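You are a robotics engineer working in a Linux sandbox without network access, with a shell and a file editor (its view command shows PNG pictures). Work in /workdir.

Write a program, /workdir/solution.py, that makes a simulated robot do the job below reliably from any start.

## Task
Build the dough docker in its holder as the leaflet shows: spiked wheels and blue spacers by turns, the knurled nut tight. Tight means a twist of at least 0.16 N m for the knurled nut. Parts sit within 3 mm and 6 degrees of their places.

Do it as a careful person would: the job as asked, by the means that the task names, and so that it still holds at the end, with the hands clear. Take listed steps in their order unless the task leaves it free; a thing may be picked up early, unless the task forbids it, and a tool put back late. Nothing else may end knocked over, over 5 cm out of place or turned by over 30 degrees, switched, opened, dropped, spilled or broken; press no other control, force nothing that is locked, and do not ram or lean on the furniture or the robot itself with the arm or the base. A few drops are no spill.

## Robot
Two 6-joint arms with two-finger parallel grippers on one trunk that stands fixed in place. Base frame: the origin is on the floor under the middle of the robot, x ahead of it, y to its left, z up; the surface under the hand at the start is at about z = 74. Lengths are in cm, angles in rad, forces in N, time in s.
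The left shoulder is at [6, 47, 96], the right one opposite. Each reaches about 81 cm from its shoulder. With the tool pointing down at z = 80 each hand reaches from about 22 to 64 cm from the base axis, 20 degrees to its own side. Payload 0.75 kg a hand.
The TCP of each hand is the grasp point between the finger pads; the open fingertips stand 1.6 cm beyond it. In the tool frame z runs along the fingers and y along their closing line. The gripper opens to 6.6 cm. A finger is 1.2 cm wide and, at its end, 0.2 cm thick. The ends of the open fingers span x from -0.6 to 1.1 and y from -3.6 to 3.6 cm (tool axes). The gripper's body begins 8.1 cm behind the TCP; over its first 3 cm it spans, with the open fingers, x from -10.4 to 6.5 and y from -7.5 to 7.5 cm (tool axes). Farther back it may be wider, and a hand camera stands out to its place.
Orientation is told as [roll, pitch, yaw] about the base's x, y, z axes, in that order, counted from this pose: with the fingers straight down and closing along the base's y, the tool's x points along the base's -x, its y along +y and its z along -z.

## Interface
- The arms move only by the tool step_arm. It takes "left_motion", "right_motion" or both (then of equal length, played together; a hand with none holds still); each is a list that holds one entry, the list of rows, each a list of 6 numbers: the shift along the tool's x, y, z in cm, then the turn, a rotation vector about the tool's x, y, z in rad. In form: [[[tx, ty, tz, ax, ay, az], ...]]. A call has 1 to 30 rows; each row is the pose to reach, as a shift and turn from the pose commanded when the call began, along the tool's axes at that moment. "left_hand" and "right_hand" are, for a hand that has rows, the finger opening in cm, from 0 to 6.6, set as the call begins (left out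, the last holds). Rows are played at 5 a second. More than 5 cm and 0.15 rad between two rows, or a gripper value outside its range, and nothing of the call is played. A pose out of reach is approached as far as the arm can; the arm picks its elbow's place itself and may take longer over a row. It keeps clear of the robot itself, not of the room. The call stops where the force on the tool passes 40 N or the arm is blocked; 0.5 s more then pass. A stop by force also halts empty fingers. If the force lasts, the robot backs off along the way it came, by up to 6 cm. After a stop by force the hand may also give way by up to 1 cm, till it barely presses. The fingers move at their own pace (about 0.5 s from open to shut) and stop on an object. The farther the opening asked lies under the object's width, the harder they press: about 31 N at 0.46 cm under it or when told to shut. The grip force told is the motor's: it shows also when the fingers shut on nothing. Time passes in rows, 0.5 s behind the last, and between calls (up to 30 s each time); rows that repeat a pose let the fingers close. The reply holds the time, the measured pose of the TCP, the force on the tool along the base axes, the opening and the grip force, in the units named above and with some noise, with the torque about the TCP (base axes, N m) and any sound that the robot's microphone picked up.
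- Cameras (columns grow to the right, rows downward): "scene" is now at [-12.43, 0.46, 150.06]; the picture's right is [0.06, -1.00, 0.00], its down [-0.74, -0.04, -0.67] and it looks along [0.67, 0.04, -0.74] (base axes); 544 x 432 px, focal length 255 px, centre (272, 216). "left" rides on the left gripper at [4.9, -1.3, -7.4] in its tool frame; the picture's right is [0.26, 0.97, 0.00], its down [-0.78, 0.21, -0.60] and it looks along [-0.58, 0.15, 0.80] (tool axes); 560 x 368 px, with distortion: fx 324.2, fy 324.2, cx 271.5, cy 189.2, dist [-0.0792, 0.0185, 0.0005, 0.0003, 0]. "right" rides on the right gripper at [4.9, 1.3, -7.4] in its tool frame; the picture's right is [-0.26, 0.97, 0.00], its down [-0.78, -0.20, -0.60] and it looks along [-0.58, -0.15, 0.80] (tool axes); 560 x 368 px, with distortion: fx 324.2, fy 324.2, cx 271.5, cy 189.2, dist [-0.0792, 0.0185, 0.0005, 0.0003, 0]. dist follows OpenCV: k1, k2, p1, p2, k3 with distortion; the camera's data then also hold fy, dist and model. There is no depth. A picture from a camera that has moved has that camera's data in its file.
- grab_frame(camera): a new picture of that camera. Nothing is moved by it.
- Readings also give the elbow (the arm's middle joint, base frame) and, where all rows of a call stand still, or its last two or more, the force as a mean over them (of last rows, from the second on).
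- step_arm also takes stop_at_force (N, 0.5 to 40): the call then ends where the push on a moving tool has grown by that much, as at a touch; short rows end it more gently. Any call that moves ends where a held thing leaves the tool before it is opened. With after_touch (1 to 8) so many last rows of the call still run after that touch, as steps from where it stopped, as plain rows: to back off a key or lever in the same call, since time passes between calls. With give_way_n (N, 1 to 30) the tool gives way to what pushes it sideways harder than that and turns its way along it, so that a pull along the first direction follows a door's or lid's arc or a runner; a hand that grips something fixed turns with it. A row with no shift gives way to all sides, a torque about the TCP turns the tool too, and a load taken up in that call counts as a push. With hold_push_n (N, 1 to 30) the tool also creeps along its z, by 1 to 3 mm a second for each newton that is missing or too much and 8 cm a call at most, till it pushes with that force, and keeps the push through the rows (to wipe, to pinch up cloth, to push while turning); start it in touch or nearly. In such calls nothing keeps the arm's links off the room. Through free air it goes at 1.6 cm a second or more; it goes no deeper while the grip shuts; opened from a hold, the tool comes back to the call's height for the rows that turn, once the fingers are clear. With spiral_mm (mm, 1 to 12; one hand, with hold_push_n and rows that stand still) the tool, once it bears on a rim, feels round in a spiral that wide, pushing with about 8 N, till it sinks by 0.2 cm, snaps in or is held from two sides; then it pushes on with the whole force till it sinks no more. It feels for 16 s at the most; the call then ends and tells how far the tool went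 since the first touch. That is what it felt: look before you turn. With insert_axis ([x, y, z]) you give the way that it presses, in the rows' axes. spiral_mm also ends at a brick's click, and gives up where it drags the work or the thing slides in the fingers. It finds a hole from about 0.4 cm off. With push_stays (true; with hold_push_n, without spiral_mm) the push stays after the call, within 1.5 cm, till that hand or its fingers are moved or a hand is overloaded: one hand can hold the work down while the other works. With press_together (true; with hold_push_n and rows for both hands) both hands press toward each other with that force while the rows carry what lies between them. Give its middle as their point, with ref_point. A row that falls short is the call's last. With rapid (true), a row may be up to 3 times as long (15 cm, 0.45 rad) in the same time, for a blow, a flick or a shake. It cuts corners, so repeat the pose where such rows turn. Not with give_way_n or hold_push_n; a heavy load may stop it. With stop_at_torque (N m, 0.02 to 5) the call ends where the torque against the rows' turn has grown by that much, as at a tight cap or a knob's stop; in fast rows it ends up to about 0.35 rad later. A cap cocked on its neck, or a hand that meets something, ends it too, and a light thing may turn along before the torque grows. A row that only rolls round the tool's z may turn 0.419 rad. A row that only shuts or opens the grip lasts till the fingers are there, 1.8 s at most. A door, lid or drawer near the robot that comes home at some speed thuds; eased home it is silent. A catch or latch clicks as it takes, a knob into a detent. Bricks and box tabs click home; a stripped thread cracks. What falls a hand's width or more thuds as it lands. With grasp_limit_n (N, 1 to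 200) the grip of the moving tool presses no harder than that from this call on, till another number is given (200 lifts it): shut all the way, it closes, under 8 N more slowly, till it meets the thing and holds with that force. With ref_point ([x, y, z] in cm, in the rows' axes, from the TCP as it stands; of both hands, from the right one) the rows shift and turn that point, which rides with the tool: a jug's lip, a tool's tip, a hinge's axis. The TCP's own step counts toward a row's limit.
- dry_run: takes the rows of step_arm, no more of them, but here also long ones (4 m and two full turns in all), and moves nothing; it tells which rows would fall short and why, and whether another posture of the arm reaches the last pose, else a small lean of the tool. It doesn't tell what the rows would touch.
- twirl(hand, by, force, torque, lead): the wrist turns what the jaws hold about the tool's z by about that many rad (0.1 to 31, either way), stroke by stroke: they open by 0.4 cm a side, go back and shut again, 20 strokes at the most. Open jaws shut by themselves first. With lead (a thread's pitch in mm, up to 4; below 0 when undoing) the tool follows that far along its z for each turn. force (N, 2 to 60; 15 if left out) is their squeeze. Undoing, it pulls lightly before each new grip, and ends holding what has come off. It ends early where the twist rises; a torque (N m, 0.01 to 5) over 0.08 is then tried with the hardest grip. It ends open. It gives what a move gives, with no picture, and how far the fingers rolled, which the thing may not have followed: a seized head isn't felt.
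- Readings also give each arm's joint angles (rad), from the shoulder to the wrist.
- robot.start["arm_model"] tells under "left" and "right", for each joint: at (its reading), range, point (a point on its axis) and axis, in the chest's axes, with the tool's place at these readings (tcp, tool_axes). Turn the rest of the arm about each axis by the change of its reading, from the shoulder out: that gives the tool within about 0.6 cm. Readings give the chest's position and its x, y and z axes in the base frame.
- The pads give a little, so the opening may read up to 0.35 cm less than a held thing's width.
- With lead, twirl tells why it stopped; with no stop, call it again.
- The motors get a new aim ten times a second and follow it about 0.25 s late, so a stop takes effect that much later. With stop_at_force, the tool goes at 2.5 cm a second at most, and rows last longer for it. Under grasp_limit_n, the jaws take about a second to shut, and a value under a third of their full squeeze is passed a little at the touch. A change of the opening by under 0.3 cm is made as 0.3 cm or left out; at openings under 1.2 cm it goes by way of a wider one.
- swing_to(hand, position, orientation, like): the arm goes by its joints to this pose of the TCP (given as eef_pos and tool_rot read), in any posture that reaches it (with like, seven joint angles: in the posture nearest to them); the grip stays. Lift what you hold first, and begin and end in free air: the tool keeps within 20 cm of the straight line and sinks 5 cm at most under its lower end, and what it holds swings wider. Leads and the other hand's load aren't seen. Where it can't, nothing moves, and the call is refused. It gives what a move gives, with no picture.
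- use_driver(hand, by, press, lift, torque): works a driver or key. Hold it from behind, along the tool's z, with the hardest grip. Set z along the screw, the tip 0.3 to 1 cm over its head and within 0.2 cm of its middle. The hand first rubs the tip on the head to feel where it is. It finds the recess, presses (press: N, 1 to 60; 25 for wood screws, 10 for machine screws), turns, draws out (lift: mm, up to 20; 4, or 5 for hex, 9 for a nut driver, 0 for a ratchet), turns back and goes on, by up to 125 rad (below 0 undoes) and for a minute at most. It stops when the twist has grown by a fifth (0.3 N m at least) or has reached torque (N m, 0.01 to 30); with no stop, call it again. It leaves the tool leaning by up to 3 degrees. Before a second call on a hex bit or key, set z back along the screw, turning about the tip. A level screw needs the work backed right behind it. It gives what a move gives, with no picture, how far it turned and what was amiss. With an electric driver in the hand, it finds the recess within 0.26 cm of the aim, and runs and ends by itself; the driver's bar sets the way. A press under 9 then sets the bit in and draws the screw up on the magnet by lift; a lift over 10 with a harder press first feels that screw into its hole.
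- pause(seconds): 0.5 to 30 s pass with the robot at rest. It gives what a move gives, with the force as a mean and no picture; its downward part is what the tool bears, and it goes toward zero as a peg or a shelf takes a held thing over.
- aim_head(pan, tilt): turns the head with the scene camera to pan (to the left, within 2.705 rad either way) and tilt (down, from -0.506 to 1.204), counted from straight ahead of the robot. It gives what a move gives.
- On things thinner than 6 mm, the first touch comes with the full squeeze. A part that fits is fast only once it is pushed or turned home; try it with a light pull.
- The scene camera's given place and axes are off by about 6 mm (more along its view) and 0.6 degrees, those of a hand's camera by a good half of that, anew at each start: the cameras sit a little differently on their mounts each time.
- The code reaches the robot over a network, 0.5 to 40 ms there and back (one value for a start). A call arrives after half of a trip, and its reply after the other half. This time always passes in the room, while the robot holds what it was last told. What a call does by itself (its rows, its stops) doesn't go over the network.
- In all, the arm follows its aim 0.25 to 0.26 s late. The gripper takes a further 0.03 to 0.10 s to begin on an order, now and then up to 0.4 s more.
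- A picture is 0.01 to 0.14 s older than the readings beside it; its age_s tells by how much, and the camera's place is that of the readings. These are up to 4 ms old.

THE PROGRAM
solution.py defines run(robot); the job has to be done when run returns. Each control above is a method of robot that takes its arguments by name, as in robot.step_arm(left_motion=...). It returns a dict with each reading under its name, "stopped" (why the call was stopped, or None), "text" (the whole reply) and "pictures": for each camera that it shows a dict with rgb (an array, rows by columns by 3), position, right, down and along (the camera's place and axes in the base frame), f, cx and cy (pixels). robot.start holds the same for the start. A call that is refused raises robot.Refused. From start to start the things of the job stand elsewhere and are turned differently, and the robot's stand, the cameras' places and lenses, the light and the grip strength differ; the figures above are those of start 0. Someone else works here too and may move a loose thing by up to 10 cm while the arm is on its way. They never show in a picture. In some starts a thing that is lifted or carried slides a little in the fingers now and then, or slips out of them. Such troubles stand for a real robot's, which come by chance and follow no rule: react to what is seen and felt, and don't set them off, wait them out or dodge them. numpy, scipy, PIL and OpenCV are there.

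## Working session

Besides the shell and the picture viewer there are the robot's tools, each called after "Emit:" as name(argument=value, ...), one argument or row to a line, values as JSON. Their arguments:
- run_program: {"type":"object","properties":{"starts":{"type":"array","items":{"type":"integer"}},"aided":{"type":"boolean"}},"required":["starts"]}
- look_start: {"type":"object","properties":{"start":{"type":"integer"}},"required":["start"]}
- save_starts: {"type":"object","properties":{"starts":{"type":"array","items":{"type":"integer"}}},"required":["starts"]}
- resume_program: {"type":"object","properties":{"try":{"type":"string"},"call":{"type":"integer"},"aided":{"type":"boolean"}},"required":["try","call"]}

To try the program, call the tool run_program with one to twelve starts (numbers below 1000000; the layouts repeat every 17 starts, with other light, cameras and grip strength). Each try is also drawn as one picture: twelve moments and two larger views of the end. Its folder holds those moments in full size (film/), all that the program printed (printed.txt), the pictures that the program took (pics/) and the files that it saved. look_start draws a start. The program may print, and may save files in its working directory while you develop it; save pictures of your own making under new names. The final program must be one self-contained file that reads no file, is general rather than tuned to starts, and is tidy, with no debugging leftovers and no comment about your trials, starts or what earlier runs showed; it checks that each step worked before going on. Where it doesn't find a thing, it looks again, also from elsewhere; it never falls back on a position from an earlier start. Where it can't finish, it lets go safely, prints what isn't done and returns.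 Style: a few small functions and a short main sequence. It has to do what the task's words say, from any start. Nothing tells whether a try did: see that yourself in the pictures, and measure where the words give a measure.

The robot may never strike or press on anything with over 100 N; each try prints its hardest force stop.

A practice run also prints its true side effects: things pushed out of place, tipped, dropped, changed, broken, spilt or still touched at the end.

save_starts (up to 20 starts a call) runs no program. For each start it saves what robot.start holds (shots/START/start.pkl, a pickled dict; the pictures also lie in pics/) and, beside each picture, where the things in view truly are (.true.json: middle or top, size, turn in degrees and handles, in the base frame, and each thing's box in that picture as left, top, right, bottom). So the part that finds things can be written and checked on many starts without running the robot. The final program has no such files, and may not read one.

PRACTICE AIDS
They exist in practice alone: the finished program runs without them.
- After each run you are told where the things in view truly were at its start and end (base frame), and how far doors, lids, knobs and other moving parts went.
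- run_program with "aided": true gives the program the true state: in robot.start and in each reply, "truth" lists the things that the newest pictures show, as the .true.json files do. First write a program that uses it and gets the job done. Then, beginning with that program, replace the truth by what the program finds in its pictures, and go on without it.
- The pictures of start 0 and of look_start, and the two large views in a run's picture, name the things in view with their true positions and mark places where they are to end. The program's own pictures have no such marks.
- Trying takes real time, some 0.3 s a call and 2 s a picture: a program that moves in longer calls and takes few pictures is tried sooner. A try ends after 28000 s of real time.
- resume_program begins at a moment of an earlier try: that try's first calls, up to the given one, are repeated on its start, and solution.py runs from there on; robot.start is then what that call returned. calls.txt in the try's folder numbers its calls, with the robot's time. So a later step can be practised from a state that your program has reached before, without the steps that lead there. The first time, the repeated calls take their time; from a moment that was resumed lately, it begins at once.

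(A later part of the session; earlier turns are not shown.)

```bash
cd /workdir; ls; ls src; wc -l src/*.py; awk 'length>122 {print FILENAME": "FNR": "length}' src/*.py; cat tools/build.py
```

```text
dev
pics
runs
shots
solution.py
src
src_old
src_v1
src_v10
src_v11
src_v2
src_v3
src_v4
src_v5
src_v6
src_v7
src_v8
src_v9
start0
tools
trace.txt
v
a_geo.py
b_models.py
c_view.py
d_arm.py
e_maps.py
f_bench.py
g_survey.py
h_pick.py
i_holder.py
j_tip.py
k_frame.py
l_thread.py
m_nut.py
n_main.py
   91 src/a_geo.py
  114 src/b_models.py
  130 src/c_view.py
  212 src/d_arm.py
   76 src/e_maps.py
  336 src/f_bench.py
   90 src/g_survey.py
  191 src/h_pick.py
  110 src/i_holder.py
   59 src/j_tip.py
  136 src/k_frame.py
   91 src/l_thread.py
   99 src/m_nut.py
   54 src/n_main.py
 1789 total
src/e_maps.py: 8: 124
src/f_bench.py: 183: 125
src/f_bench.py: 233: 128
src/f_bench.py: 262: 124
src/f_bench.py: 279: 124
src/f_bench.py: 306: 127
src/g_survey.py: 66: 123
src/h_pick.py: 33: 125
src/h_pick.py: 134: 126
src/h_pick.py: 140: 127
src/h_pick.py: 161: 128
src/i_holder.py: 48: 124
src/i_holder.py: 51: 127
src/i_holder.py: 52: 127
src/l_thread.py: 9: 126
src/m_nut.py: 89: 123
import sys,glob,base64
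src=''.join(open(f).read() for f in sorted(glob.glob('/workdir/src/[a-y]_*.py')))
if len(sys.argv)>1:
    cp=base64.b64encode(open(sys.argv[2],'rb').read()).decode() if len(sys.argv)>2 else ''
    src+=open('/workdir/dev/harness.py').read()+f'\nCHECKPOINT={cp!r}\n'+open(f'/workdir/dev/{sys.argv[1]}.py').read()
compile(src,'solution.py','exec'); open('/workdir/solution.py','w').write(src); print('built',len(src.split('\n')),'lines')
```

```bash
cd /workdir; cp -r src src_v12; python3 tools/build.py; grep -n -E "DEV|truth|say\(|open\(|imwrite|start0|pickle" solution.py; python3 -m pyflakes solution.py 2>&1 | head; sed -n 1,620p solution.py
```

```text
built 1790 lines
python3.13: No module named pyflakes
"""Builds the dough docker in its holder: the frame, wheels and spacers by turns, the nut.

Lengths are in cm, angles in rad, and a pose is a 4 x 4 matrix in the base frame.
"""
from collections import Counter, namedtuple
from contextlib import suppress
from itertools import product

import cv2
import numpy as np
from scipy.spatial.transform import Rotation

TABLE = 74.0


class Unfinished(Exception):
    """A step could not be done."""


# ---------------------------------------------------------------- poses and shapes

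def shift(x=0.0, y=0.0, z=0.0):
    pose = np.eye(4)
    pose[:3, 3] = x, y, z
    return pose


def turn(x=0.0, y=0.0, z=0.0):
    pose = np.eye(4)
    pose[:3, :3] = cv2.Rodrigues(np.array([x, y, z], float))[0]
    return pose


def moved(step):
    """The pose of a shift and a rotation vector, given as six numbers."""
    return shift(*step[:3]) @ turn(*step[3:6])


def step_between(start, end):
    """The shift and rotation vector that lead from one pose to another, in the first's axes."""
    pose = inverse(start) @ end
    return np.r_[pose[:3, 3], Rotation.from_matrix(pose[:3, :3]).as_rotvec()]


def apply(pose, points):
    return np.asarray(points, float) @ pose[:3, :3].T + pose[:3, 3]


def lifted(pose, height):
    return shift(z=height) @ pose


def heading(pose):
    return np.arctan2(pose[1, 0], pose[0, 0])


def upright(point, yaw=0.0):
    return shift(*point) @ turn(z=yaw)


def on_table(x, y, yaw=0.0):
    return upright((x, y, TABLE), yaw)


def tool(point, yaw, lean=0.0):
    """A tool pose with a level closing line; the fingers lean toward the camera's side, yaw."""
    return upright(point, yaw) @ turn(y=-lean) @ turn(x=np.pi)


def line(start, end, pitch=1.5):
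    """The poses on the straight way from start to end."""
    step = step_between(start, end)
    count = int(max(norm(step[:3]) / pitch, norm(step[3:]) / 0.1)) + 1
    return [start @ moved(step * k / count) for k in range(1, count + 1)]


def ring(radius, z, count=32):
    angles = np.arange(count) * 2 * np.pi / count
    return np.c_[radius * np.cos(angles), radius * np.sin(angles), np.full(count, z)]


def lathed(*profile, count=32):
    """The corners of a round body about z, from (radius, z) pairs."""
    return np.vstack([ring(radius, z, count) for radius, z in profile])


def block(xs, ys, zs):
    return np.array([(x, y, z) for x in xs for y in ys for z in zs], float)


inverse, norm = np.linalg.inv, np.linalg.norm


# ---------------------------------------------------------------- the things

# A solid is convex. Its edge lists the changes of (light, green, blue) of which one is met on
# leaving it, each scaled to 1; against numbers the solids behind that edge, 0 for none.
Solid = namedtuple("Solid", "corners edge against", defaults=(None, (0,)))
# A kind of thing: its solids, its patches of colour from above, the turns in which it is sought,
# its radius and height if it is round, the pose in which it lies, and the support that a fit needs.
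Kind = namedtuple("Kind", "name solids patches turns radius height lying least", defaults=(0, 0, np.eye(4), 0.7))
# Something that stands in a hand's way: a rectangle grown by a radius, up to a height.
Obstacle = namedtuple("Obstacle", "pose half radius top")


class Thing:
    def __init__(self, kind, pose):
        self.kind, self.pose = kind, pose


def placed(pose, solids):
    return [solid._replace(corners=apply(pose, solid.corners)) for solid in solids]


TO_GREEN, TO_LIGHT, TO_DARK, FROM_BLUE = [(0, 25, 0)], [(5, 0, 0)], [(-5, 0, 0)], [(0, 0, -5)]
TO_ANY = TO_GREEN + TO_LIGHT + TO_DARK
DARK, STEEL, CREAM, BLUE, WOOD = range(5)
ALONG_X = turn(y=np.pi / 2)

SOCKET, RING_TOP, RING_RADIUS = shift(-7.5, 0, 0), 2.6, 1.8
PLATE = block((-12.5, 12.5), (-5, 5), (0.2, 0.95))
HOLDER = Kind("holder", [
    Solid(PLATE, TO_GREEN),
    Solid(apply(SOCKET, ring(RING_RADIUS, RING_TOP)), TO_DARK, (0, 1)),
    Solid(apply(SOCKET, ring(0.845, RING_TOP)), TO_LIGHT, (2,)),
    Solid(block((6, 8.44), (-2.19, 2.19), (1, 10.7)), TO_GREEN),
], {DARK: [PLATE]}, np.radians(range(0, 180, 3)))

# The frame's origin is its threaded tip; z runs up the axle and x along the handle.
FOOT, COLLAR, THREAD, WIRE_X, HANDLE_Z = -16.0, -12.6, -1.4, 5.0, -7.12
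SEAT = SOCKET @ shift(z=17.2)


def frame_solids(edge, girth=1.0):
    """The steel rods, which seem thinner where their sides mirror the table, then the handle."""
    handle = shift(z=HANDLE_Z) @ ALONG_X
    rods = [(np.eye(4), 0.8, FOOT + 0.05, -14.6), (shift(z=-13.62) @ ALONG_X, 0.37, 1, WIRE_X - 0.9),
            (np.eye(4), 1.1, -14.6, COLLAR - 0.08), (shift(WIRE_X), 0.37, -12.7, HANDLE_Z - 0.9),
            (handle, 0.37, WIRE_X + 0.9, 8), (np.eye(4), 0.5, COLLAR, THREAD), (np.eye(4), 0.39, THREAD, -0.05)]
    return ([Solid(apply(pose, lathed((radius * girth, start), (radius * girth, end))), edge)
             for pose, radius, start, end in rods]
            + [Solid(apply(handle, lathed((0.9, 8.03), (1.31, 9.3), (1.31, 18.6), (0.9, 19.2))), [(0, 0, 3)])])


def lying_frame(side):
    """The frame lying on one side or the other, about the near end of its handle."""
    lying = shift(-8, HANDLE_Z * side, 1.48) @ turn(x=side * (np.pi / 2 - 0.025))
    solids = [solid._replace(edge=TO_GREEN) for solid in placed(lying, frame_solids(None, 0.85))]
    patches = {STEEL: [solid.corners for solid in solids[:-1]], WOOD: [solids[-1].corners]}
    return Kind("frame", solids, patches, np.radians(range(0, 360, 4)), lying=lying, least=0.5)


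FRAME, LYING_FRAMES = Kind("frame", frame_solids(TO_ANY), {}, []), [lying_frame(1), lying_frame(-1)]
PINCH = shift(z=-2.3)  # where fingers hold the axle, and about which point it is seen from above
FRAME_FROM_ABOVE = placed(inverse(PINCH), [
    *frame_solids(None)[3:5], frame_solids(None)[1], Solid(ring(1.1, COLLAR), TO_DARK + TO_GREEN),
    *frame_solids(None)[5:], Solid(ring(0.29, 0), TO_LIGHT + TO_GREEN, (0, 6))])
FRAME_BALLS = np.array([(0, 0, z, 1.2) for z in range(-15, 0, 3)] + [(4.5, 0, -13, 1.2)]
                       + [(x, 0, HANDLE_Z, 1.7) for x in range(6, 20, 3)])

SPIKES = [apply(shift(z=0.7) @ turn(z=k * np.pi / 6) @ ALONG_X, lathed((0.28, 1.8), (0.135, 2.78), count=8))
          for k in range(12)]
WHEEL = Kind("wheel", [Solid(spike, TO_GREEN + TO_DARK) for spike in SPIKES] + [
    Solid(lathed((1.8, 0.35), (1.8, 1.05)), TO_GREEN + TO_DARK),
    Solid(ring(0.54, 1.4), TO_LIGHT + TO_DARK, (13,)),
], {CREAM: SPIKES + [ring(1.8, 0)]}, np.radians(range(0, 30, 6)), 2.8, 1.4)
SPACER = Kind("spacer", [
    Solid(lathed((1.0, 0), (1.0, 1.0)), FROM_BLUE),
    Solid(ring(0.55, 1.0), TO_LIGHT + TO_DARK, (1,)),
], {BLUE: [ring(1.0, 0)]}, [0.0], 1.0, 1.0)
NUT = Kind("nut", [
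    Solid(ring(1.325, 1.5), TO_GREEN + TO_DARK),
    Solid(ring(0.415, 1.5), TO_LIGHT + TO_DARK, (1,)),
], {STEEL: [ring(1.3, 0)]}, [0.0], 1.35, 1.5)
STACK = [WHEEL, SPACER] * 4 + [WHEEL]
ORDER = [FRAME, *STACK, NUT]
UPRIGHT = {kind.name: kind for kind in ORDER}


def on_rim(kind, solids, least):
    lying = shift(-kind.height / 2, 0, kind.radius) @ ALONG_X
    return kind._replace(solids=placed(lying, solids), turns=np.radians(range(0, 360, 30)),
                         height=2 * kind.radius, lying=lying, least=least)


NUT_ON_RIM = on_rim(NUT, [Solid(lathed((0.85, 0), (0.85, 0.5)), TO_ANY),
                          Solid(lathed((1.35, 0.5), (1.35, 1.5)), TO_ANY)], 0.52)
NUT_ON_HEAD = NUT._replace(lying=shift(z=NUT.height) @ turn(x=np.pi), least=0.49, solids=[
    Solid(ring(1.325, 1.0), TO_GREEN + TO_DARK),
    Solid(lathed((0.85, 1.0), (0.85, 1.5)), TO_LIGHT + TO_DARK, (0, 1)),
    Solid(ring(0.415, 1.5), TO_LIGHT + TO_DARK, (2,))])
# The ways in which each thing may come to lie.
RESTS = {"frame": LYING_FRAMES, "wheel": [WHEEL], "spacer": [SPACER, on_rim(SPACER, SPACER.solids[:1], 0.7)],
         "nut": [NUT, NUT_ON_HEAD, NUT_ON_RIM]}

TIP = block((-0.2, 0.8), (0, 0.17), (1.65,))
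KNUCKLE = np.array([(-1.47, 0.35, -2), (1.6, 0.35, -2), (-1.47, 1.78, -2), (1.5, 1.78, -2)])


def finger_solids(opening):
    """The ends of the two fingers, then the rest of them, in the tool's axes."""
    middle = (TIP.mean(0) + 3 * KNUCKLE) / 4 + (TIP[[0, 2, 1, 3]] - TIP.mean(0)) / 4
    pieces = [(np.r_[TIP, middle], TO_LIGHT), (np.r_[middle, block((-3.2, 2.6), (0.5, 3.6), (-5.5,))], None)]
    return [Solid((corners + (0, opening / 2, 0)) * (1, side, 1), edge)
            for corners, edge in pieces for side in (1, -1)]


# ---------------------------------------------------------------- pictures

Fit = namedtuple("Fit", "pose support covariance")


def sample(image, pixels):
    pixels = pixels.astype(np.float32)
    return cv2.remap(image, pixels[..., 0], pixels[..., 1], cv2.INTER_LINEAR)


def best_of(fits):
    return max(fits, key=lambda fit: fit.support, default=Fit(None, 0.0, None))


def camera_pose(picture):
    pose = shift(*picture["position"])
    axes = np.c_[picture["right"], picture["down"], picture["along"]]
    pose[:3, :3] = Rotation.from_matrix(axes).as_matrix()
    return pose


class View:
    """A picture, its camera's pose, and the pixels that are hidden by known things."""

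    def __init__(self, picture, pose):
        self.picture, self.pose = picture, pose
        self.rgb = cv2.GaussianBlur(picture["rgb"].astype(np.float32), (0, 0), 0.7)
        red, green, blue = cv2.split(np.log(cv2.GaussianBlur(self.rgb, (0, 0), 0.7) + 6))
        self.colour = np.dstack([(red + green + blue) / 3, green - (red + blue) / 2, blue - red])
        self.hidden = np.ones(red.shape, np.uint8)
        self.hidden[3:-3, 3:-3] = 0

    def project(self, points):
        local = apply(inverse(self.pose), points)
        flat = np.clip(local[..., :2] / np.maximum(local[..., 2:], 0.5), -2, 2)
        k1, k2 = self.picture.get("dist", (0, 0))[:2]
        square = (flat ** 2).sum(-1, keepdims=True)
        flat = flat * (1 + k1 * square + k2 * square ** 2)
        return flat * self.picture["f"] + (self.picture["cx"], self.picture["cy"])

    def outline(self, corners):
        """Points along the outline of a convex body, their pixels and the outward normals."""
        local = apply(inverse(self.pose), corners)
        flat = local[:, :2] / np.maximum(local[:, 2:], 0.5) * self.picture["f"]
        hull = cv2.convexHull(flat.astype(np.float32), returnPoints=False)[:, 0]
        hull = np.r_[hull, hull[0]]
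        along = np.r_[0, np.cumsum(norm(np.diff(flat[hull], axis=0), axis=1))]
        stops = np.linspace(0, along[-1], int(np.clip(along[-1] / 3, 12, 250)), endpoint=False)
        points, ahead = (np.array([np.interp(stops + extra, along, column)
                                   for column in corners[hull].T]).T for extra in (0.3, 0.4))
        pixels = self.project(points)
        tangents = self.project(ahead) - pixels
        return points, pixels, tangents[:, ::-1] * (1, -1) / (norm(tangents, axis=1)[:, None] + 1e-9)

    def hide(self, solids, pose, margin=4):
        for solid in placed(pose, solids):
            if apply(inverse(self.pose), solid.corners)[:, 2].min() > -1:
                pixels = self.outline(solid.corners)[1].astype(np.int32)
                cv2.fillPoly(self.hidden, [pixels], 1)
                cv2.polylines(self.hidden, [pixels], True, 1, 2 * margin + 1)

    def edges(self, solids, pose, span):
        """Seeks each solid's outline within span pixels of where the pose puts it.

        Gives the points sought, the pixels found, the normals, and which were found.
        """
        outlines = [self.outline(apply(pose, solid.corners)) for solid in solids]
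        labels = np.zeros_like(self.hidden)
        for number, (_, pixels, _) in enumerate(outlines, 1):
            cv2.fillPoly(labels, [np.round(pixels).astype(np.int32)], number)
        labels[self.hidden > 0] = 255
        offsets = np.arange(-span - 2, span + 2.1, 0.5)
        results = []
        for number, (solid, (points, pixels, normals)) in enumerate(zip(solids, outlines), 1):
            outside, inside = (labels[tuple(np.clip(np.round(pixels + side * normals).astype(int)[:, ::-1],
                                                    0, np.array(labels.shape) - 1).T)] for side in (2.5, -2))
            keep = np.isin(outside, solid.against) & (inside <= number)
            if solid.edge is None or not keep.any():
                continue
            probes = pixels[keep, None] + offsets[:, None] * normals[keep, None]
            rgb, colour = sample(self.rgb, probes), sample(self.colour, probes)
            slope = norm(rgb[:, 6:-2] - rgb[:, 2:-6], axis=2)
            change = (colour[:, 8:] - colour[:, :-8]) @ np.transpose(solid.edge)
            to_glare = (rgb[:, 8:].min(2) > 230) & (rgb[:, 8:].min(2) > rgb[:, :-8].min(2) + 15)
            match = np.clip(change.max(2), to_glare, 1) * (sample(self.hidden, probes)[:, 4:-4] == 0)
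            peak = (slope[:, 1:-1] >= slope[:, :-2]) & (slope[:, 1:-1] > slope[:, 2:])
            score = peak * (match * np.sqrt(slope) * np.exp(-(offsets[4:-4] / span) ** 2))[:, 1:-1]
            rows, best = np.arange(len(score)), score.argmax(1) + 1
            before, at, after = (slope[rows, best + k] for k in (-1, 0, 1))
            found = offsets[best + 4] + np.clip((after - before) / (8 * at - 4 * before - 4 * after + 1e-6), -0.5, 0.5)
            results.append((points[keep], pixels[keep] + found[:, None] * normals[keep], normals[keep],
                            (match[rows, best] > 0.5) & (score.max(1) > 0)))
        return [np.concatenate(part) for part in zip(*results)]

    def fit(self, solids, guess, spread, spans=(8, 5, 3, 2)):
        """Moves the guessed pose, within about spread, till the solids' outlines lie on edges.

        The support is the share of the visible outline that then has an edge within a pixel.
        A seventh unknown takes up the blur, which puts all edges a little out or in.
        """
        state, stiffness = np.zeros(7), np.diag(1 / np.r_[spread, 0.4] ** 2)
        for span in spans:
            pose = guess @ moved(state)
            found = self.edges(solids, pose, span)
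            if not found or found[3].sum() < 10:
                return Fit(guess, 0.0, None)
            points, pixels, normals, good = found
            points = apply(inverse(pose), points)

            def misses(state):
                projected = self.project(apply(guess @ moved(state), points))
                return ((projected - pixels) * normals).sum(1) + state[6]

            for scale in (span / 2, span / 3, span / 4):
                miss = misses(state)
                slopes = np.array([misses(state + 1e-5 * unit) - miss for unit in np.eye(7)]) / 1e-5
                weighted = slopes * good / (1 + (miss / scale) ** 2) ** 2
                covariance = inverse(weighted @ slopes.T + stiffness)
                state = state - covariance @ (weighted @ miss + stiffness @ state)
< truncated lines 329-332 >
... to reach across the picture."""
        fits, steps = [self.fit(solids, guess, spread, spans)], np.linspace(-reach, reach, 5)
        if fits[0].support < 0.8:
            starts = block(steps, steps, [0]) @ self.pose[:3, :3].T
            fits += [self.fit(solids, shift(*start) @ guess, spread, spans) for start in starts]
        return best_of(fits)


# ---------------------------------------------------------------- the arms

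UPPER_ARM, FOREARM, HAND = np.array([5.955, 0, 30]), 30.0, 19.98
LOWEST = np.array([-3.0, -1.7, 0.3, -3.0, 0.15, -3.03])
HIGHEST = np.array([3.0, 1.215, 3.05, 3.0, 2.17, 3.03])
SPARE = np.array([0.1, 0.04, 0.33, 0.2, 0.15, 0.1])
OPEN = 6.6
ROBOT_BASE = Obstacle(shift(-33, 0, 0), (50, 70), 0.6, 84.0)
# Balls (x, y, z, radius) that enclose the hand, and a finger whose pad lies at y = 0.
HAND_BALLS = np.array([(0, 5.5, -9.2, 2.4), (0, -5.5, -9.2, 2.4), (0, 0, -10, 3.2), (4.7, 1, -8.6, 2.2),
                       (4.7, -1, -8.6, 2.2), (-6, 0, -12.2, 3), (-10, 0, -12.2, 4.2), (0, 0, -15, 4), (0, 0, -20, 4)])
FINGER_BALLS = np.array([(0.3, 0.1, 1.2, 0.55), (0.25, 0.45, 0.2, 0.9), (0.1, 0.9, -1.6, 1.4),
                         (0, 1.5, -4.2, 2.3), (0, 2, -7, 2.3)])


class Arm:
    """An arm with soft, sticky joints whose readings are off by fixed errors.

    Joints are given as they are read; poses as they truly are.
    """

    def __init__(self, robot, side, errors):
        self.robot, self.side = robot, side
        self.sign = 1 if side == "left" else -1
        self.shoulder = np.array([6, 47 * self.sign, 96.0])
        self.rest = tool((34, 42 * self.sign, TABLE + 27), np.pi - 0.5 * self.sign)
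        self.errors = errors  # of the six joints, then of the camera's mount
        self.sag = np.zeros(6)
        self.held = None  # a thing, with its pose in the tool's axes
        self.read(robot.start)
        self.aim = self.forward(self.joints)
        self.mount = inverse(self.aim) @ camera_pose(robot.start["pictures"][side])
        self.mount[:3, 3] = 4.855, -1.29 * self.sign, -7.385

    def links(self, joints):
        """The poses of the elbow and of the TCP."""
        elbow = shift(*self.shoulder) @ turn(z=joints[0]) @ turn(y=joints[1]) @ shift(*UPPER_ARM) @ turn(y=joints[2])
        wrist = elbow @ shift(z=FOREARM) @ turn(z=joints[3]) @ turn(y=joints[4]) @ turn(z=joints[5])
        return elbow, wrist @ shift(z=HAND)

    def forward(self, joints):
        return self.links(joints)[1]

    def backward(self, pose):
        x, y, z = pose[:3, 3] - HAND * pose[:3, 2] - self.shoulder
        upper, kink = norm(UPPER_ARM), np.arctan2(UPPER_ARM[0], UPPER_ARM[2])
        bend = np.arccos(np.clip((x * x + y * y + z * z - upper ** 2 - FOREARM ** 2) / (2 * upper * FOREARM), -1, 1))
        pitch = np.arctan2(np.hypot(x, y), z) - np.arctan2(FOREARM * np.sin(bend), upper + FOREARM * np.cos(bend))
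        wrist = turn(y=-pitch - bend) @ turn(z=-np.arctan2(y, x)) @ pose
        return np.array([np.arctan2(y, x), pitch - kink, bend + kink, np.arctan2(wrist[1, 2], wrist[0, 2]),
                         np.arccos(np.clip(wrist[2, 2], -1, 1)), np.arctan2(wrist[2, 1], -wrist[2, 0])])

    def joints_for(self, pose):
        return self.backward(pose) - self.errors[:6]

    def reaches(self, pose, spare=1.0):
        joints = self.joints_for(pose)
        return (joints > LOWEST + spare * SPARE).all() and (joints < HIGHEST - spare * SPARE).all()

    def barrier(self, joints):
        """The robot's base where it seems to be by the arm's readings; the robot holds the hand back there."""
        error = self.forward(joints + self.errors[:6]) - self.forward(joints - self.sag)
        return ROBOT_BASE._replace(pose=shift(error[0, 3] - 0.25) @ ROBOT_BASE.pose)

    def eased(self, pose, point):
        """The pose, leaned about a point toward the shoulder as far as the arm's reach asks."""
        axis = np.cross((0, 0, 1), self.shoulder - point)
        for lean in (0, 0.1, 0.2):
            leaned = shift(*point) @ turn(*lean * axis / norm(axis)) @ shift(*-point) @ pose
            if self.reaches(leaned):
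                break
        return leaned

    @property
    def pose(self):
        return self.forward(self.joints + self.errors[:6])

    def camera(self, joints, errors):
        return self.forward(joints + errors[:6]) @ self.mount @ moved(errors[6:])

    def balls(self, joints, opening=None, bare=False):
        """Balls that enclose the forearm, the hand and, unless bare, its load."""
        elbow, pose = self.links(joints + self.errors[:6])
        finger = FINGER_BALLS + (0, (self.opening if opening is None else opening) / 2, 0, 0)
        hand = np.r_[HAND_BALLS, finger, finger * (1, -1, 1, 1)]
        if self.held and not bare:
            kind = self.held.kind
            load = FRAME_BALLS if kind is FRAME else np.array([(0, 0, kind.height / 2, kind.radius)])
            hand = np.r_[hand, np.c_[apply(self.held.pose, load[:, :3]), load[:, 3]]]
        forearm = apply(elbow, [(0, 0, z) for z in (0, 8, 16, 24)])
        return np.r_[np.c_[apply(pose, hand[:, :3]), hand[:, 3]], np.c_[forearm, [4] * 4]]

    def path(self, stops):
        """Joint angles through some stops, as far apart as rows may be."""
        path = [stops[0]]
        for stop in stops[1:]:
            fine = [self.forward(joints) for joints in np.linspace(path[-1], stop, 7)]
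            steps = np.array([step_between(*pair) for pair in zip(fine, fine[1:])])
            count = 6 * max(norm(steps[:, :3], axis=1).max() / 4.7, norm(steps[:, 3:], axis=1).max() / 0.14)
            path += list(np.linspace(path[-1], stop, int(count) + 2)[1:])
        return path

    def steadied(self, joints):
        """Like the given joint angles, but such that a frame that hangs from the fingers stays upright."""
        if not (self.held and self.opening < 1.5 and self.held.kind is FRAME):
            return joints
        frame = self.forward(joints + self.errors[:6]) @ self.held.pose
        steady = self.joints_for(upright(frame[:3, 3], heading(frame)) @ inverse(self.held.pose))
        return np.clip(np.r_[steady[:5], joints[5]], LOWEST, HIGHEST)

    def read(self, reply):
        pose = shift(*reply[self.side + "_eef_pos"])
        pose[:3, :3] = Rotation.from_euler("xyz", reply[self.side + "_tool_rot"]).as_matrix()
        self.joints = self.backward(pose @ turn(y=np.pi))
        self.opening, self.squeeze = reply[self.side + "_opening"], reply[self.side + "_gripper_force"]
        self.push, self.twist = reply[self.side + "_contact_force"][2], pose[:3, 2] @ reply[self.side + "_torque"]
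        self.stopped = reply.get("stopped") or ""

    def look(self):
        picture = self.robot.grab_frame(camera=self.side)["pictures"][self.side]
        return View(picture, self.camera(self.joints, self.errors))

    def friction(self, joints):
        """How far the aim must lead each joint to move it."""
        reach = norm(self.forward(joints)[:2, 3] - self.shoulder[:2])
        return np.array([4, 2 + 0.15 * reach, 4.5, 1.5, 1.5, 4]) / 1000

    def play(self, aims, opening=None, **options):
        """Plays the aims as rows; tells whether all were played."""
        for first in range(0, len(aims), 30):
            rows = aims[first:first + 30]
            call = {self.side + "_motion": [[step_between(self.aim, pose).tolist() for pose in rows]]}
            if opening is not None:
                call[self.side + "_hand"] = float(opening)
            reply = self.robot.step_arm(**call, **options)
            self.read(reply)
            short = self.stopped or "out of reach" in reply["text"]
            if "measured one" in self.stopped:
                self.aim = self.forward(self.joints)
            else:
                self.aim = self.forward(self.joints - self.sag) if short or "hold_push_n" in options else rows[-1]
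            if self.held and self.squeeze < 4:
                self.let_go(OPEN)
                raise Unfinished(f"something slipped out of the {self.side} hand")
            if short:
                return False
        return True

    def grip(self, opening, **options):
        self.play([self.aim] * 4, opening, **options)

    def let_go(self, opening):
        self.held = None
        self.grip(opening)

    def roll(self, angle, pace=0.41, **options):
        """Turns the last joint alone to an angle."""
        by = angle - self.backward(self.aim)[5]
        steps = np.linspace(0, by, int(abs(by) / pace) + 2)
        return self.play([self.aim @ turn(z=step) for step in steps], **options)

    def follow(self, path, opening=None, free=True):
        """Moves through a list of joint angles, leading each joint by its friction.

        In free air, what is left of the lag is taken as the sag of the joints.
        """
        aims, before = [self.aim], self.joints
        for joints in np.clip(path, LOWEST, HIGHEST):
            way = np.sign(joints - before) * (abs(joints - before) > 0.0008)
            lead, before = way * self.friction(joints), joints
            aim = self.forward(joints - self.sag + lead)
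            step = step_between(aims[-1], aim)
            aims += [aim] if norm(step[:3]) < 4.9 and norm(step[3:]) < 0.147 else line(aims[-1], aim, 4.5)
        played = self.play(aims[1:] + aims[-1:], opening)
        if played and free:
            self.sag += (self.joints - joints) * abs(way)
        return played

    def slide(self, goal, opening=None, free=True, pitch=1.5):
        """Moves straight to a pose."""
        return self.follow([self.joints_for(pose) for pose in line(self.pose, goal, pitch)], opening, free)

    def miss(self, goal):
        step = step_between(self.pose, goal)
        return max(norm(step[:3]), 6 * norm(step[3:]))

    def settle(self, goal, within=0.1, tries=4):
        """Moves straight to a pose and corrects till the readings show that it is there."""
        for _ in range(tries):
            if self.miss(goal) < within:
                return True
            self.slide(goal)
        return self.miss(goal) < within

    def sink(self, goal):
        """Comes slowly down to a pose; tells how high over it the hand stays."""
        self.slide(goal, free=False, pitch=0.7)
        return self.pose[2, 3] - goal[2, 3]

    def land(self, goal, feel=1.2):
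        """Comes down till the hand bears on something, at most by feel under a pose, and eases off there."""
        free = self.push
        for depth in np.arange(-0.3, feel + 0.1, 0.3):
            before = self.pose[2, 3]
            lag = self.sink(lifted(goal, -depth))
            if self.push > free + 7 or (lag > 0.3 and before - self.pose[2, 3] < 0.12):
                break
        goal = lifted(goal, self.pose[2, 3] - goal[2, 3])
        if self.sink(lifted(goal, 0.05)) > 0.1:
            self.sink(goal)


# ---------------------------------------------------------------- the table from above

CELL, CORNER = 0.25, np.array([12.0, -62.0])
GRID = np.moveaxis(np.mgrid[:300, :496], 0, 2) * CELL + CORNER
AREA = (GRID[..., 0] > 16.5) & (GRID[..., 0] < 72) & (abs(GRID[..., 1]) < 52)  # where things are sought
ROBOT_STAND = [Solid(block(xs, (y, y + 10), (TABLE + 3, 83.5))) for xs in ((5, 15), (15, 17.5)) for y in range(-70, 70, 10)]


def cell(point):
    return tuple(np.clip(np.round((np.asarray(point)[..., :2] - CORNER) / CELL).astype(int),
                         0, np.array(GRID.shape[:2]) - 1).T)


def disc(radius):
    size = 2 * int(radius / CELL) + 1
    return cv2.getStructuringElement(cv2.MORPH_ELLIPSE, (size, size))


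class Overhead:
    """A view laid out just over the table, as shares of the colours that things have.

    Where the holder's plate is known to be, its dark top counts as bare table.
    """

    def __init__(self, view, plate=False):
        view.hide(ROBOT_STAND, np.eye(4))
        pixels = view.project(np.dstack([GRID, np.full(GRID.shape[:2], TABLE + 1)]))
        self.seen = sample(1 - view.hidden, pixels) > 0
        light, green, blue = cv2.split(sample(view.colour, pixels))
        smooth = cv2.blur(green, (9, 9)) - 0.3 * cv2.blur(abs(blue), (9, 9))
        self.colours = np.zeros((5, *light.shape), np.float32)
        self.table = self.light = np.zeros_like(self.seen)
        self.printed = cv2.morphologyEx(light, cv2.MORPH_GRADIENT, disc(2.5)) > 0.06
        if self.seen.sum() < 100:
            return
        table = self.seen & (smooth >= np.percentile(smooth[self.seen], 75))
        other = np.clip((np.median(green[table]) - green - 0.025) / 0.05, 0, 1)
        blue = blue - np.median(blue[table])
        around = cv2.medianBlur(np.clip(light * 40, 0, 255).astype(np.uint8), 41) / 40
        self.colours[BLUE] = np.clip((blue - 0.15) / 0.2, 0, 1)
        self.colours[WOOD] = np.clip((-blue - 0.3) / 0.2, 0, 1)
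        grey = other * (1 - self.colours[BLUE]) * (1 - self.colours[WOOD])
        self.colours[DARK] = other * np.clip((np.percentile(light[table], 90) + 0.1 - light) / 0.2, 0, 1)
        self.colours[CREAM] = cream = grey * np.clip((light - around) / 0.15, 0, 1)
        self.colours[STEEL] = np.where(plate, cream, grey * np.clip((light - around + 0.5) / 0.3, 0, 1))
        self.table = self.seen & (np.where(plate, cream, other) < 0.5) & (self.colours[BLUE] < 0.5)
        self.light = self.seen & ~self.table & (light > np.median(light[table]) - 0.1)

    def matches(self, kind, least):
        """The places where the kind's patches show, and not around them: (score, pose), best first."""
        reach = int(max(norm(patch[:, :2], axis=1).max() for patch in sum(kind.patches.values(), [])) / CELL) + 8
        coarse = 2 if reach > 30 else 1
        shrink = lambda image: cv2.blur(np.float32(image), (coarse, coarse))[::coarse, ::coarse]
        images = {colour: shrink(self.colours[colour] * self.seen) for colour in kind.patches}
        scores = np.zeros((len(kind.turns), *shrink(self.seen).shape), np.float32)
        for score, yaw in zip(scores, kind.turns):
            for colour, patches in kind.patches.items():
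                shape = np.zeros((2 * reach + 1,) * 2, np.uint8)
                for patch in patches:
                    corners = apply(turn(z=yaw), patch)[:, 1::-1] / CELL + reach
                    cv2.fillConvexPoly(shape, cv2.convexHull(np.int32(corners * 16)), 1, shift=4)
                around = cv2.dilate(shape, disc(1.3)) - cv2.dilate(shape, disc(0.3))
                kernel = shrink(shape) / shrink(shape).sum() - shrink(around) / shrink(around).sum()
                score += cv2.filter2D(images[colour], -1, kernel, borderType=cv2.BORDER_CONSTANT) / len(images)
        best = scores.max(0)
        peaks = np.argwhere((best > least) & (best == cv2.dilate(best, disc(max(kind.radius, 1.5)))))
        found = [(best[i, j], on_table(*GRID[i * coarse, j * coarse], kind.turns[scores[:, i, j].argmax()]))
                 for i, j in peaks]
        return sorted(found, key=lambda match: -match[0])

    def share(self, pose, inner, outer):
```

```bash
cd /workdir; awk 'length>120 {print FILENAME":"FNR": "$0}' src/*.py
```

```text
src/e_maps.py:8: ROBOT_STAND = [Solid(block(xs, (y, y + 10), (TABLE + 3, 83.5))) for xs in ((5, 15), (15, 17.5)) for y in range(-70, 70, 10)]
src/f_bench.py:159:                 others = other.balls(other.joints if other.held else other.joints_for(other.rest), bare=other.held in but)
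src/f_bench.py:175:         detours = ([[]] + [stops for lift in lifts for stops in ([(start + end) / 2 + lift], [start + lift, end + lift])]
src/f_bench.py:183:             tried.append((self.clearance(np.vstack([arm.balls(joints) for joints in checked]), obstacles, others), path[1:]))
src/f_bench.py:233:         if kind.name in ("wheel", "nut") and gap(Obstacle(self.holder.pose @ shift(y=-3.6), (2.5, 0.5), 0.5, TABLE), point) < 0:
src/f_bench.py:262:                 taken = any(not thing.kind.radius or gap(part, point) < 0.7 for other in found for part in footprint(other))
src/f_bench.py:279:         option = self.choose([one for arm in self.free_arms(point) for one in self.viewpoints(arm, point, distance, slant)])
src/f_bench.py:306:         fits = [view.fit(finger_solids(arm.opening), arm.pose @ shift(*offset), [0.4] * 3 + [0.008] * 3, (24, 16, 10, 6, 3, 2))
src/g_survey.py:66:     """Looks over the table where it is least seen, then at a slant, till all loose things are known; tells if they are."""
src/h_pick.py:31:     grips = [(cost, arm, upright(thing.pose[:3, 3], yaw) @ table_grip(np.array([-short * np.sign(lean), 0, 0]), 0, lean))
src/h_pick.py:33:     return [Option(cost + 0.3 * by_edge + 1.5 * short + 20 * righting(kind, inverse(grip) @ thing.pose @ kind.lying)[1], arm,
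src/h_pick.py:134:     costs = 0.3 * np.maximum(norm(spots - toward.shoulder[:2], axis=1) - 52, 0) + 0.05 * norm(spots - arm.pose[:2, 3], axis=1)
src/h_pick.py:140:     option = bench.choose([Option(cost, arm, [lifted(pose, 5), lifted(pose, 2)]) for cost, pose in poses if pose[2, 2] < -0.6])
src/h_pick.py:161:         room = np.min([gap(obstacle, track) for obstacle in obstacles] + [bench.room[cell(track)], bench.inside(track)], axis=0)
src/i_holder.py:48:             margin = min(bench.room[cell(corners)].min(), bench.inside(corners).min(), gap(ROBOT_BASE, corners).min() - 2.4)
src/i_holder.py:51:             relays = sum(norm(shoulders - thing.pose[:2, 3], axis=1).min() > 66 for thing in bench.things if thing.kind.radius)
src/i_holder.py:52:             cost = norm(way) + 5 * relays + sum(6 if thing.kind.radius else 40 for thing in blockers) + 20 * max(0, 2 - margin)
src/l_thread.py:9:     return bench.choose([Option(0, arm, beside(arm, pose, tip) + [pose, lifted(pose, -5)]) for pose in poses], [bench.holder])
src/l_thread.py:37:     fit = view.seek(arm.held.kind.solids, arm.pose @ arm.held.pose, [0.3] * 3 + [0.03, 0.03, 0.1], 0.4, (16, 10, 6, 3, 2))
src/l_thread.py:71:     """Whether the next part is seen on the stack: a spacer by its blue, a wheel by its spikes and by hiding that blue."""
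src/m_nut.py:89:                                   + [straight_down(arm, nut + NUT_GRIP, roll) for roll in np.linspace(-2.5, 2.5, 9)], OPEN)
```

```bash
cd /workdir; cat tools/sub.py; for spec in e_maps.py:8 f_bench.py:159 f_bench.py:175 f_bench.py:183 f_bench.py:233 f_bench.py:262 f_bench.py:279 f_bench.py:306 g_survey.py:66 h_pick.py:31 h_pick.py:33 h_pick.py:134 h_pick.py:140 h_pick.py:161 i_holder.py:48 i_holder.py:51 l_thread.py:9 l_thread.py:37 l_thread.py:71 m_nut.py:89; do f=${spec%%:*}; n=${spec##*:}; echo "--- $spec"; sed -n "$((n-1)),$((n+2))p" src/$f; done
```

```text
def sub(f,a,b):
    p='/workdir/src/'+f; s=open(p).read(); assert s.count(a)==1,(f,a,s.count(a)); open(p,'w').write(s.replace(a,b))
--- e_maps.py:8
AREA = (GRID[..., 0] > 16.5) & (GRID[..., 0] < 72) & (abs(GRID[..., 1]) < 52)  # where things are sought
ROBOT_STAND = [Solid(block(xs, (y, y + 10), (TABLE + 3, 83.5))) for xs in ((5, 15), (15, 17.5)) for y in range(-70, 70, 10)]


--- f_bench.py:159
                other = self.other(option.arm)
                others = other.balls(other.joints if other.held else other.joints_for(other.rest), bare=other.held in but)
                room = self.clearance(balls, obstacles + [option.arm.barrier(path[-1])], others)
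                cost += 2 * max(0, 1.2 - room)
--- f_bench.py:175
        asides = self.chance.normal(0, 0.3, (40, 6))
        detours = ([[]] + [stops for lift in lifts for stops in ([(start + end) / 2 + lift], [start + lift, end + lift])]
                   + [[back, end + lift] for lift in lifts] + [[start + lift, rest, end + lift] for lift in lifts]
                   + [[(start + end) / 2 + aside] for aside in asides])
--- f_bench.py:183
            checked = path[1:] + [(one + two) / 2 for one, two in zip(path, path[1:])]
            tried.append((self.clearance(np.vstack([arm.balls(joints) for joints in checked]), obstacles, others), path[1:]))
            if tried[-1][0] >= min(2.5, at_ends - 0.3):
                break
--- f_bench.py:233
        bare = overhead.share(thing.pose, kind.radius + 0.8, kind.radius + 1.4)
        if kind.name in ("wheel", "nut") and gap(Obstacle(self.holder.pose @ shift(y=-3.6), (2.5, 0.5), 0.5, TABLE), point) < 0:
            return False
        return bare > 0.9 if kind is NUT else kind is SPACER or (score > 0.55 and (bare > 0.5 or kind is not WHEEL))
--- f_bench.py:262
                point = thing.pose[:3, 3]
                taken = any(not thing.kind.radius or gap(part, point) < 0.7 for other in found for part in footprint(other))
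                if self.room[cell(point)] > 1 and not taken and self.enter(view, overhead, thing, score, found):
                    found.append(thing)
--- f_bench.py:279
        """Looks at a point with the free hand that is best placed for it, if any is."""
        option = self.choose([one for arm in self.free_arms(point) for one in self.viewpoints(arm, point, distance, slant)])
        if option:
            self.travel(option.arm, option.poses[0], OPEN)
--- f_bench.py:306
        view = arm.look()
        fits = [view.fit(finger_solids(arm.opening), arm.pose @ shift(*offset), [0.4] * 3 + [0.008] * 3, (24, 16, 10, 6, 3, 2))
                for offset in block(*[(-0.3, 0, 0.3)] * 3)]
        fit = best_of(fits)
--- g_survey.py:66
def search(bench):
    """Looks over the table where it is least seen, then at a slant, till all loose things are known; tells if they are."""
    area = AREA & (bench.room > 1)
    for distance, slant in ((30, 0), (26, 0.55)):
--- h_pick.py:31
    short, width = (2.2, 4.2) if by_edge and kind is WHEEL else (0.35 * by_edge, 2 * kind.radius)
    grips = [(cost, arm, upright(thing.pose[:3, 3], yaw) @ table_grip(np.array([-short * np.sign(lean), 0, 0]), 0, lean))
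             for cost, arm, lean in ways for yaw in yaws]
    return [Option(cost + 0.3 * by_edge + 1.5 * short + 20 * righting(kind, inverse(grip) @ thing.pose @ kind.lying)[1], arm,
--- h_pick.py:33
             for cost, arm, lean in ways for yaw in yaws]
    return [Option(cost + 0.3 * by_edge + 1.5 * short + 20 * righting(kind, inverse(grip) @ thing.pose @ kind.lying)[1], arm,
                   [grip @ HOVER, grip], width) for cost, arm, grip in grips]

--- h_pick.py:134
    free = np.minimum(room, bench.inside(spots)) > (kind.radius or 8) + 3
    costs = 0.3 * np.maximum(norm(spots - toward.shoulder[:2], axis=1) - 52, 0) + 0.05 * norm(spots - arm.pose[:2, 3], axis=1)
    costs += 0.5 * np.maximum(29 - spots[:, 0], 0)
    rests = ([table_grip(np.zeros(3), 0, righting(kind, held)[0])] if kind.radius else
--- h_pick.py:140
             for cost, spot in zip(costs[free], spots[free]) for yaw in YAWS[::2] for rest in rests]
    option = bench.choose([Option(cost, arm, [lifted(pose, 5), lifted(pose, 2)]) for cost, pose in poses if pose[2, 2] < -0.6])
    if option is None:
        raise Unfinished(f"no free spot for the {kind.name}")
--- h_pick.py:161
        track = np.linspace(point, point + way, 5)
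        room = np.min([gap(obstacle, track) for obstacle in obstacles] + [bench.room[cell(track)], bench.inside(track)], axis=0)
        if room.min() > min(room[0], thing.kind.radius) - 0.2:
            options += [Option(abs(lean) - min(room[-1], 10), arm, [grip @ HOVER, grip, shift(*way) @ grip], 0)
--- i_holder.py:48
            corners = np.vstack([apply(holder.pose, PLATE) for holder in sweep])
            margin = min(bench.room[cell(corners)].min(), bench.inside(corners).min(), gap(ROBOT_BASE, corners).min() - 2.4)
            blockers = [thing for thing in bench.things if overlaps(thing, sweep, 0.7)]
            shoulders = np.array([arm.shoulder[:2] for arm in bench.arms if norm(socket + way - arm.shoulder) < 69])
--- i_holder.py:51
            shoulders = np.array([arm.shoulder[:2] for arm in bench.arms if norm(socket + way - arm.shoulder) < 69])
            relays = sum(norm(shoulders - thing.pose[:2, 3], axis=1).min() > 66 for thing in bench.things if thing.kind.radius)
            cost = norm(way) + 5 * relays + sum(6 if thing.kind.radius else 40 for thing in blockers) + 20 * max(0, 2 - margin)
            plans.append((cost, way, sweep, blockers))
--- l_thread.py:9
    poses = [upright(tip, yaw) @ inverse(held) for yaw in YAWS]
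    return bench.choose([Option(0, arm, beside(arm, pose, tip) + [pose, lifted(pose, -5)]) for pose in poses], [bench.holder])


--- l_thread.py:37
    tip, view = sight_tip(bench, arm, option.poses, bench.seat[:3, 3])
    fit = view.seek(arm.held.kind.solids, arm.pose @ arm.held.pose, [0.3] * 3 + [0.03, 0.03, 0.1], 0.4, (16, 10, 6, 3, 2))
    if fit.support < 0.55:
        raise Unfinished(f"the {arm.held.kind.name} is not to be seen in the hand")
--- l_thread.py:71
def tops_stack(bench, kind):
    """Whether the next part is seen on the stack: a spacer by its blue, a wheel by its spikes and by hiding that blue."""
    foot = bench.seat @ shift(z=bench.stack_top)
    blue = apply(lifted(foot, SPACER.height * (kind is SPACER)), [ring(radius, 0) for radius in (0.7, 1.0, 1.3, 1.6)])
--- m_nut.py:89
    option = bench.choose([Option(0, arm, [arm.eased(straight_down(arm, nut + (0, 0, 5.5), across(bench, arm)), nut)]
                                  + [straight_down(arm, nut + NUT_GRIP, roll) for roll in np.linspace(-2.5, 2.5, 9)], OPEN)
                           for arm in bench.arms], [bench.holder])
    if option is None:
```

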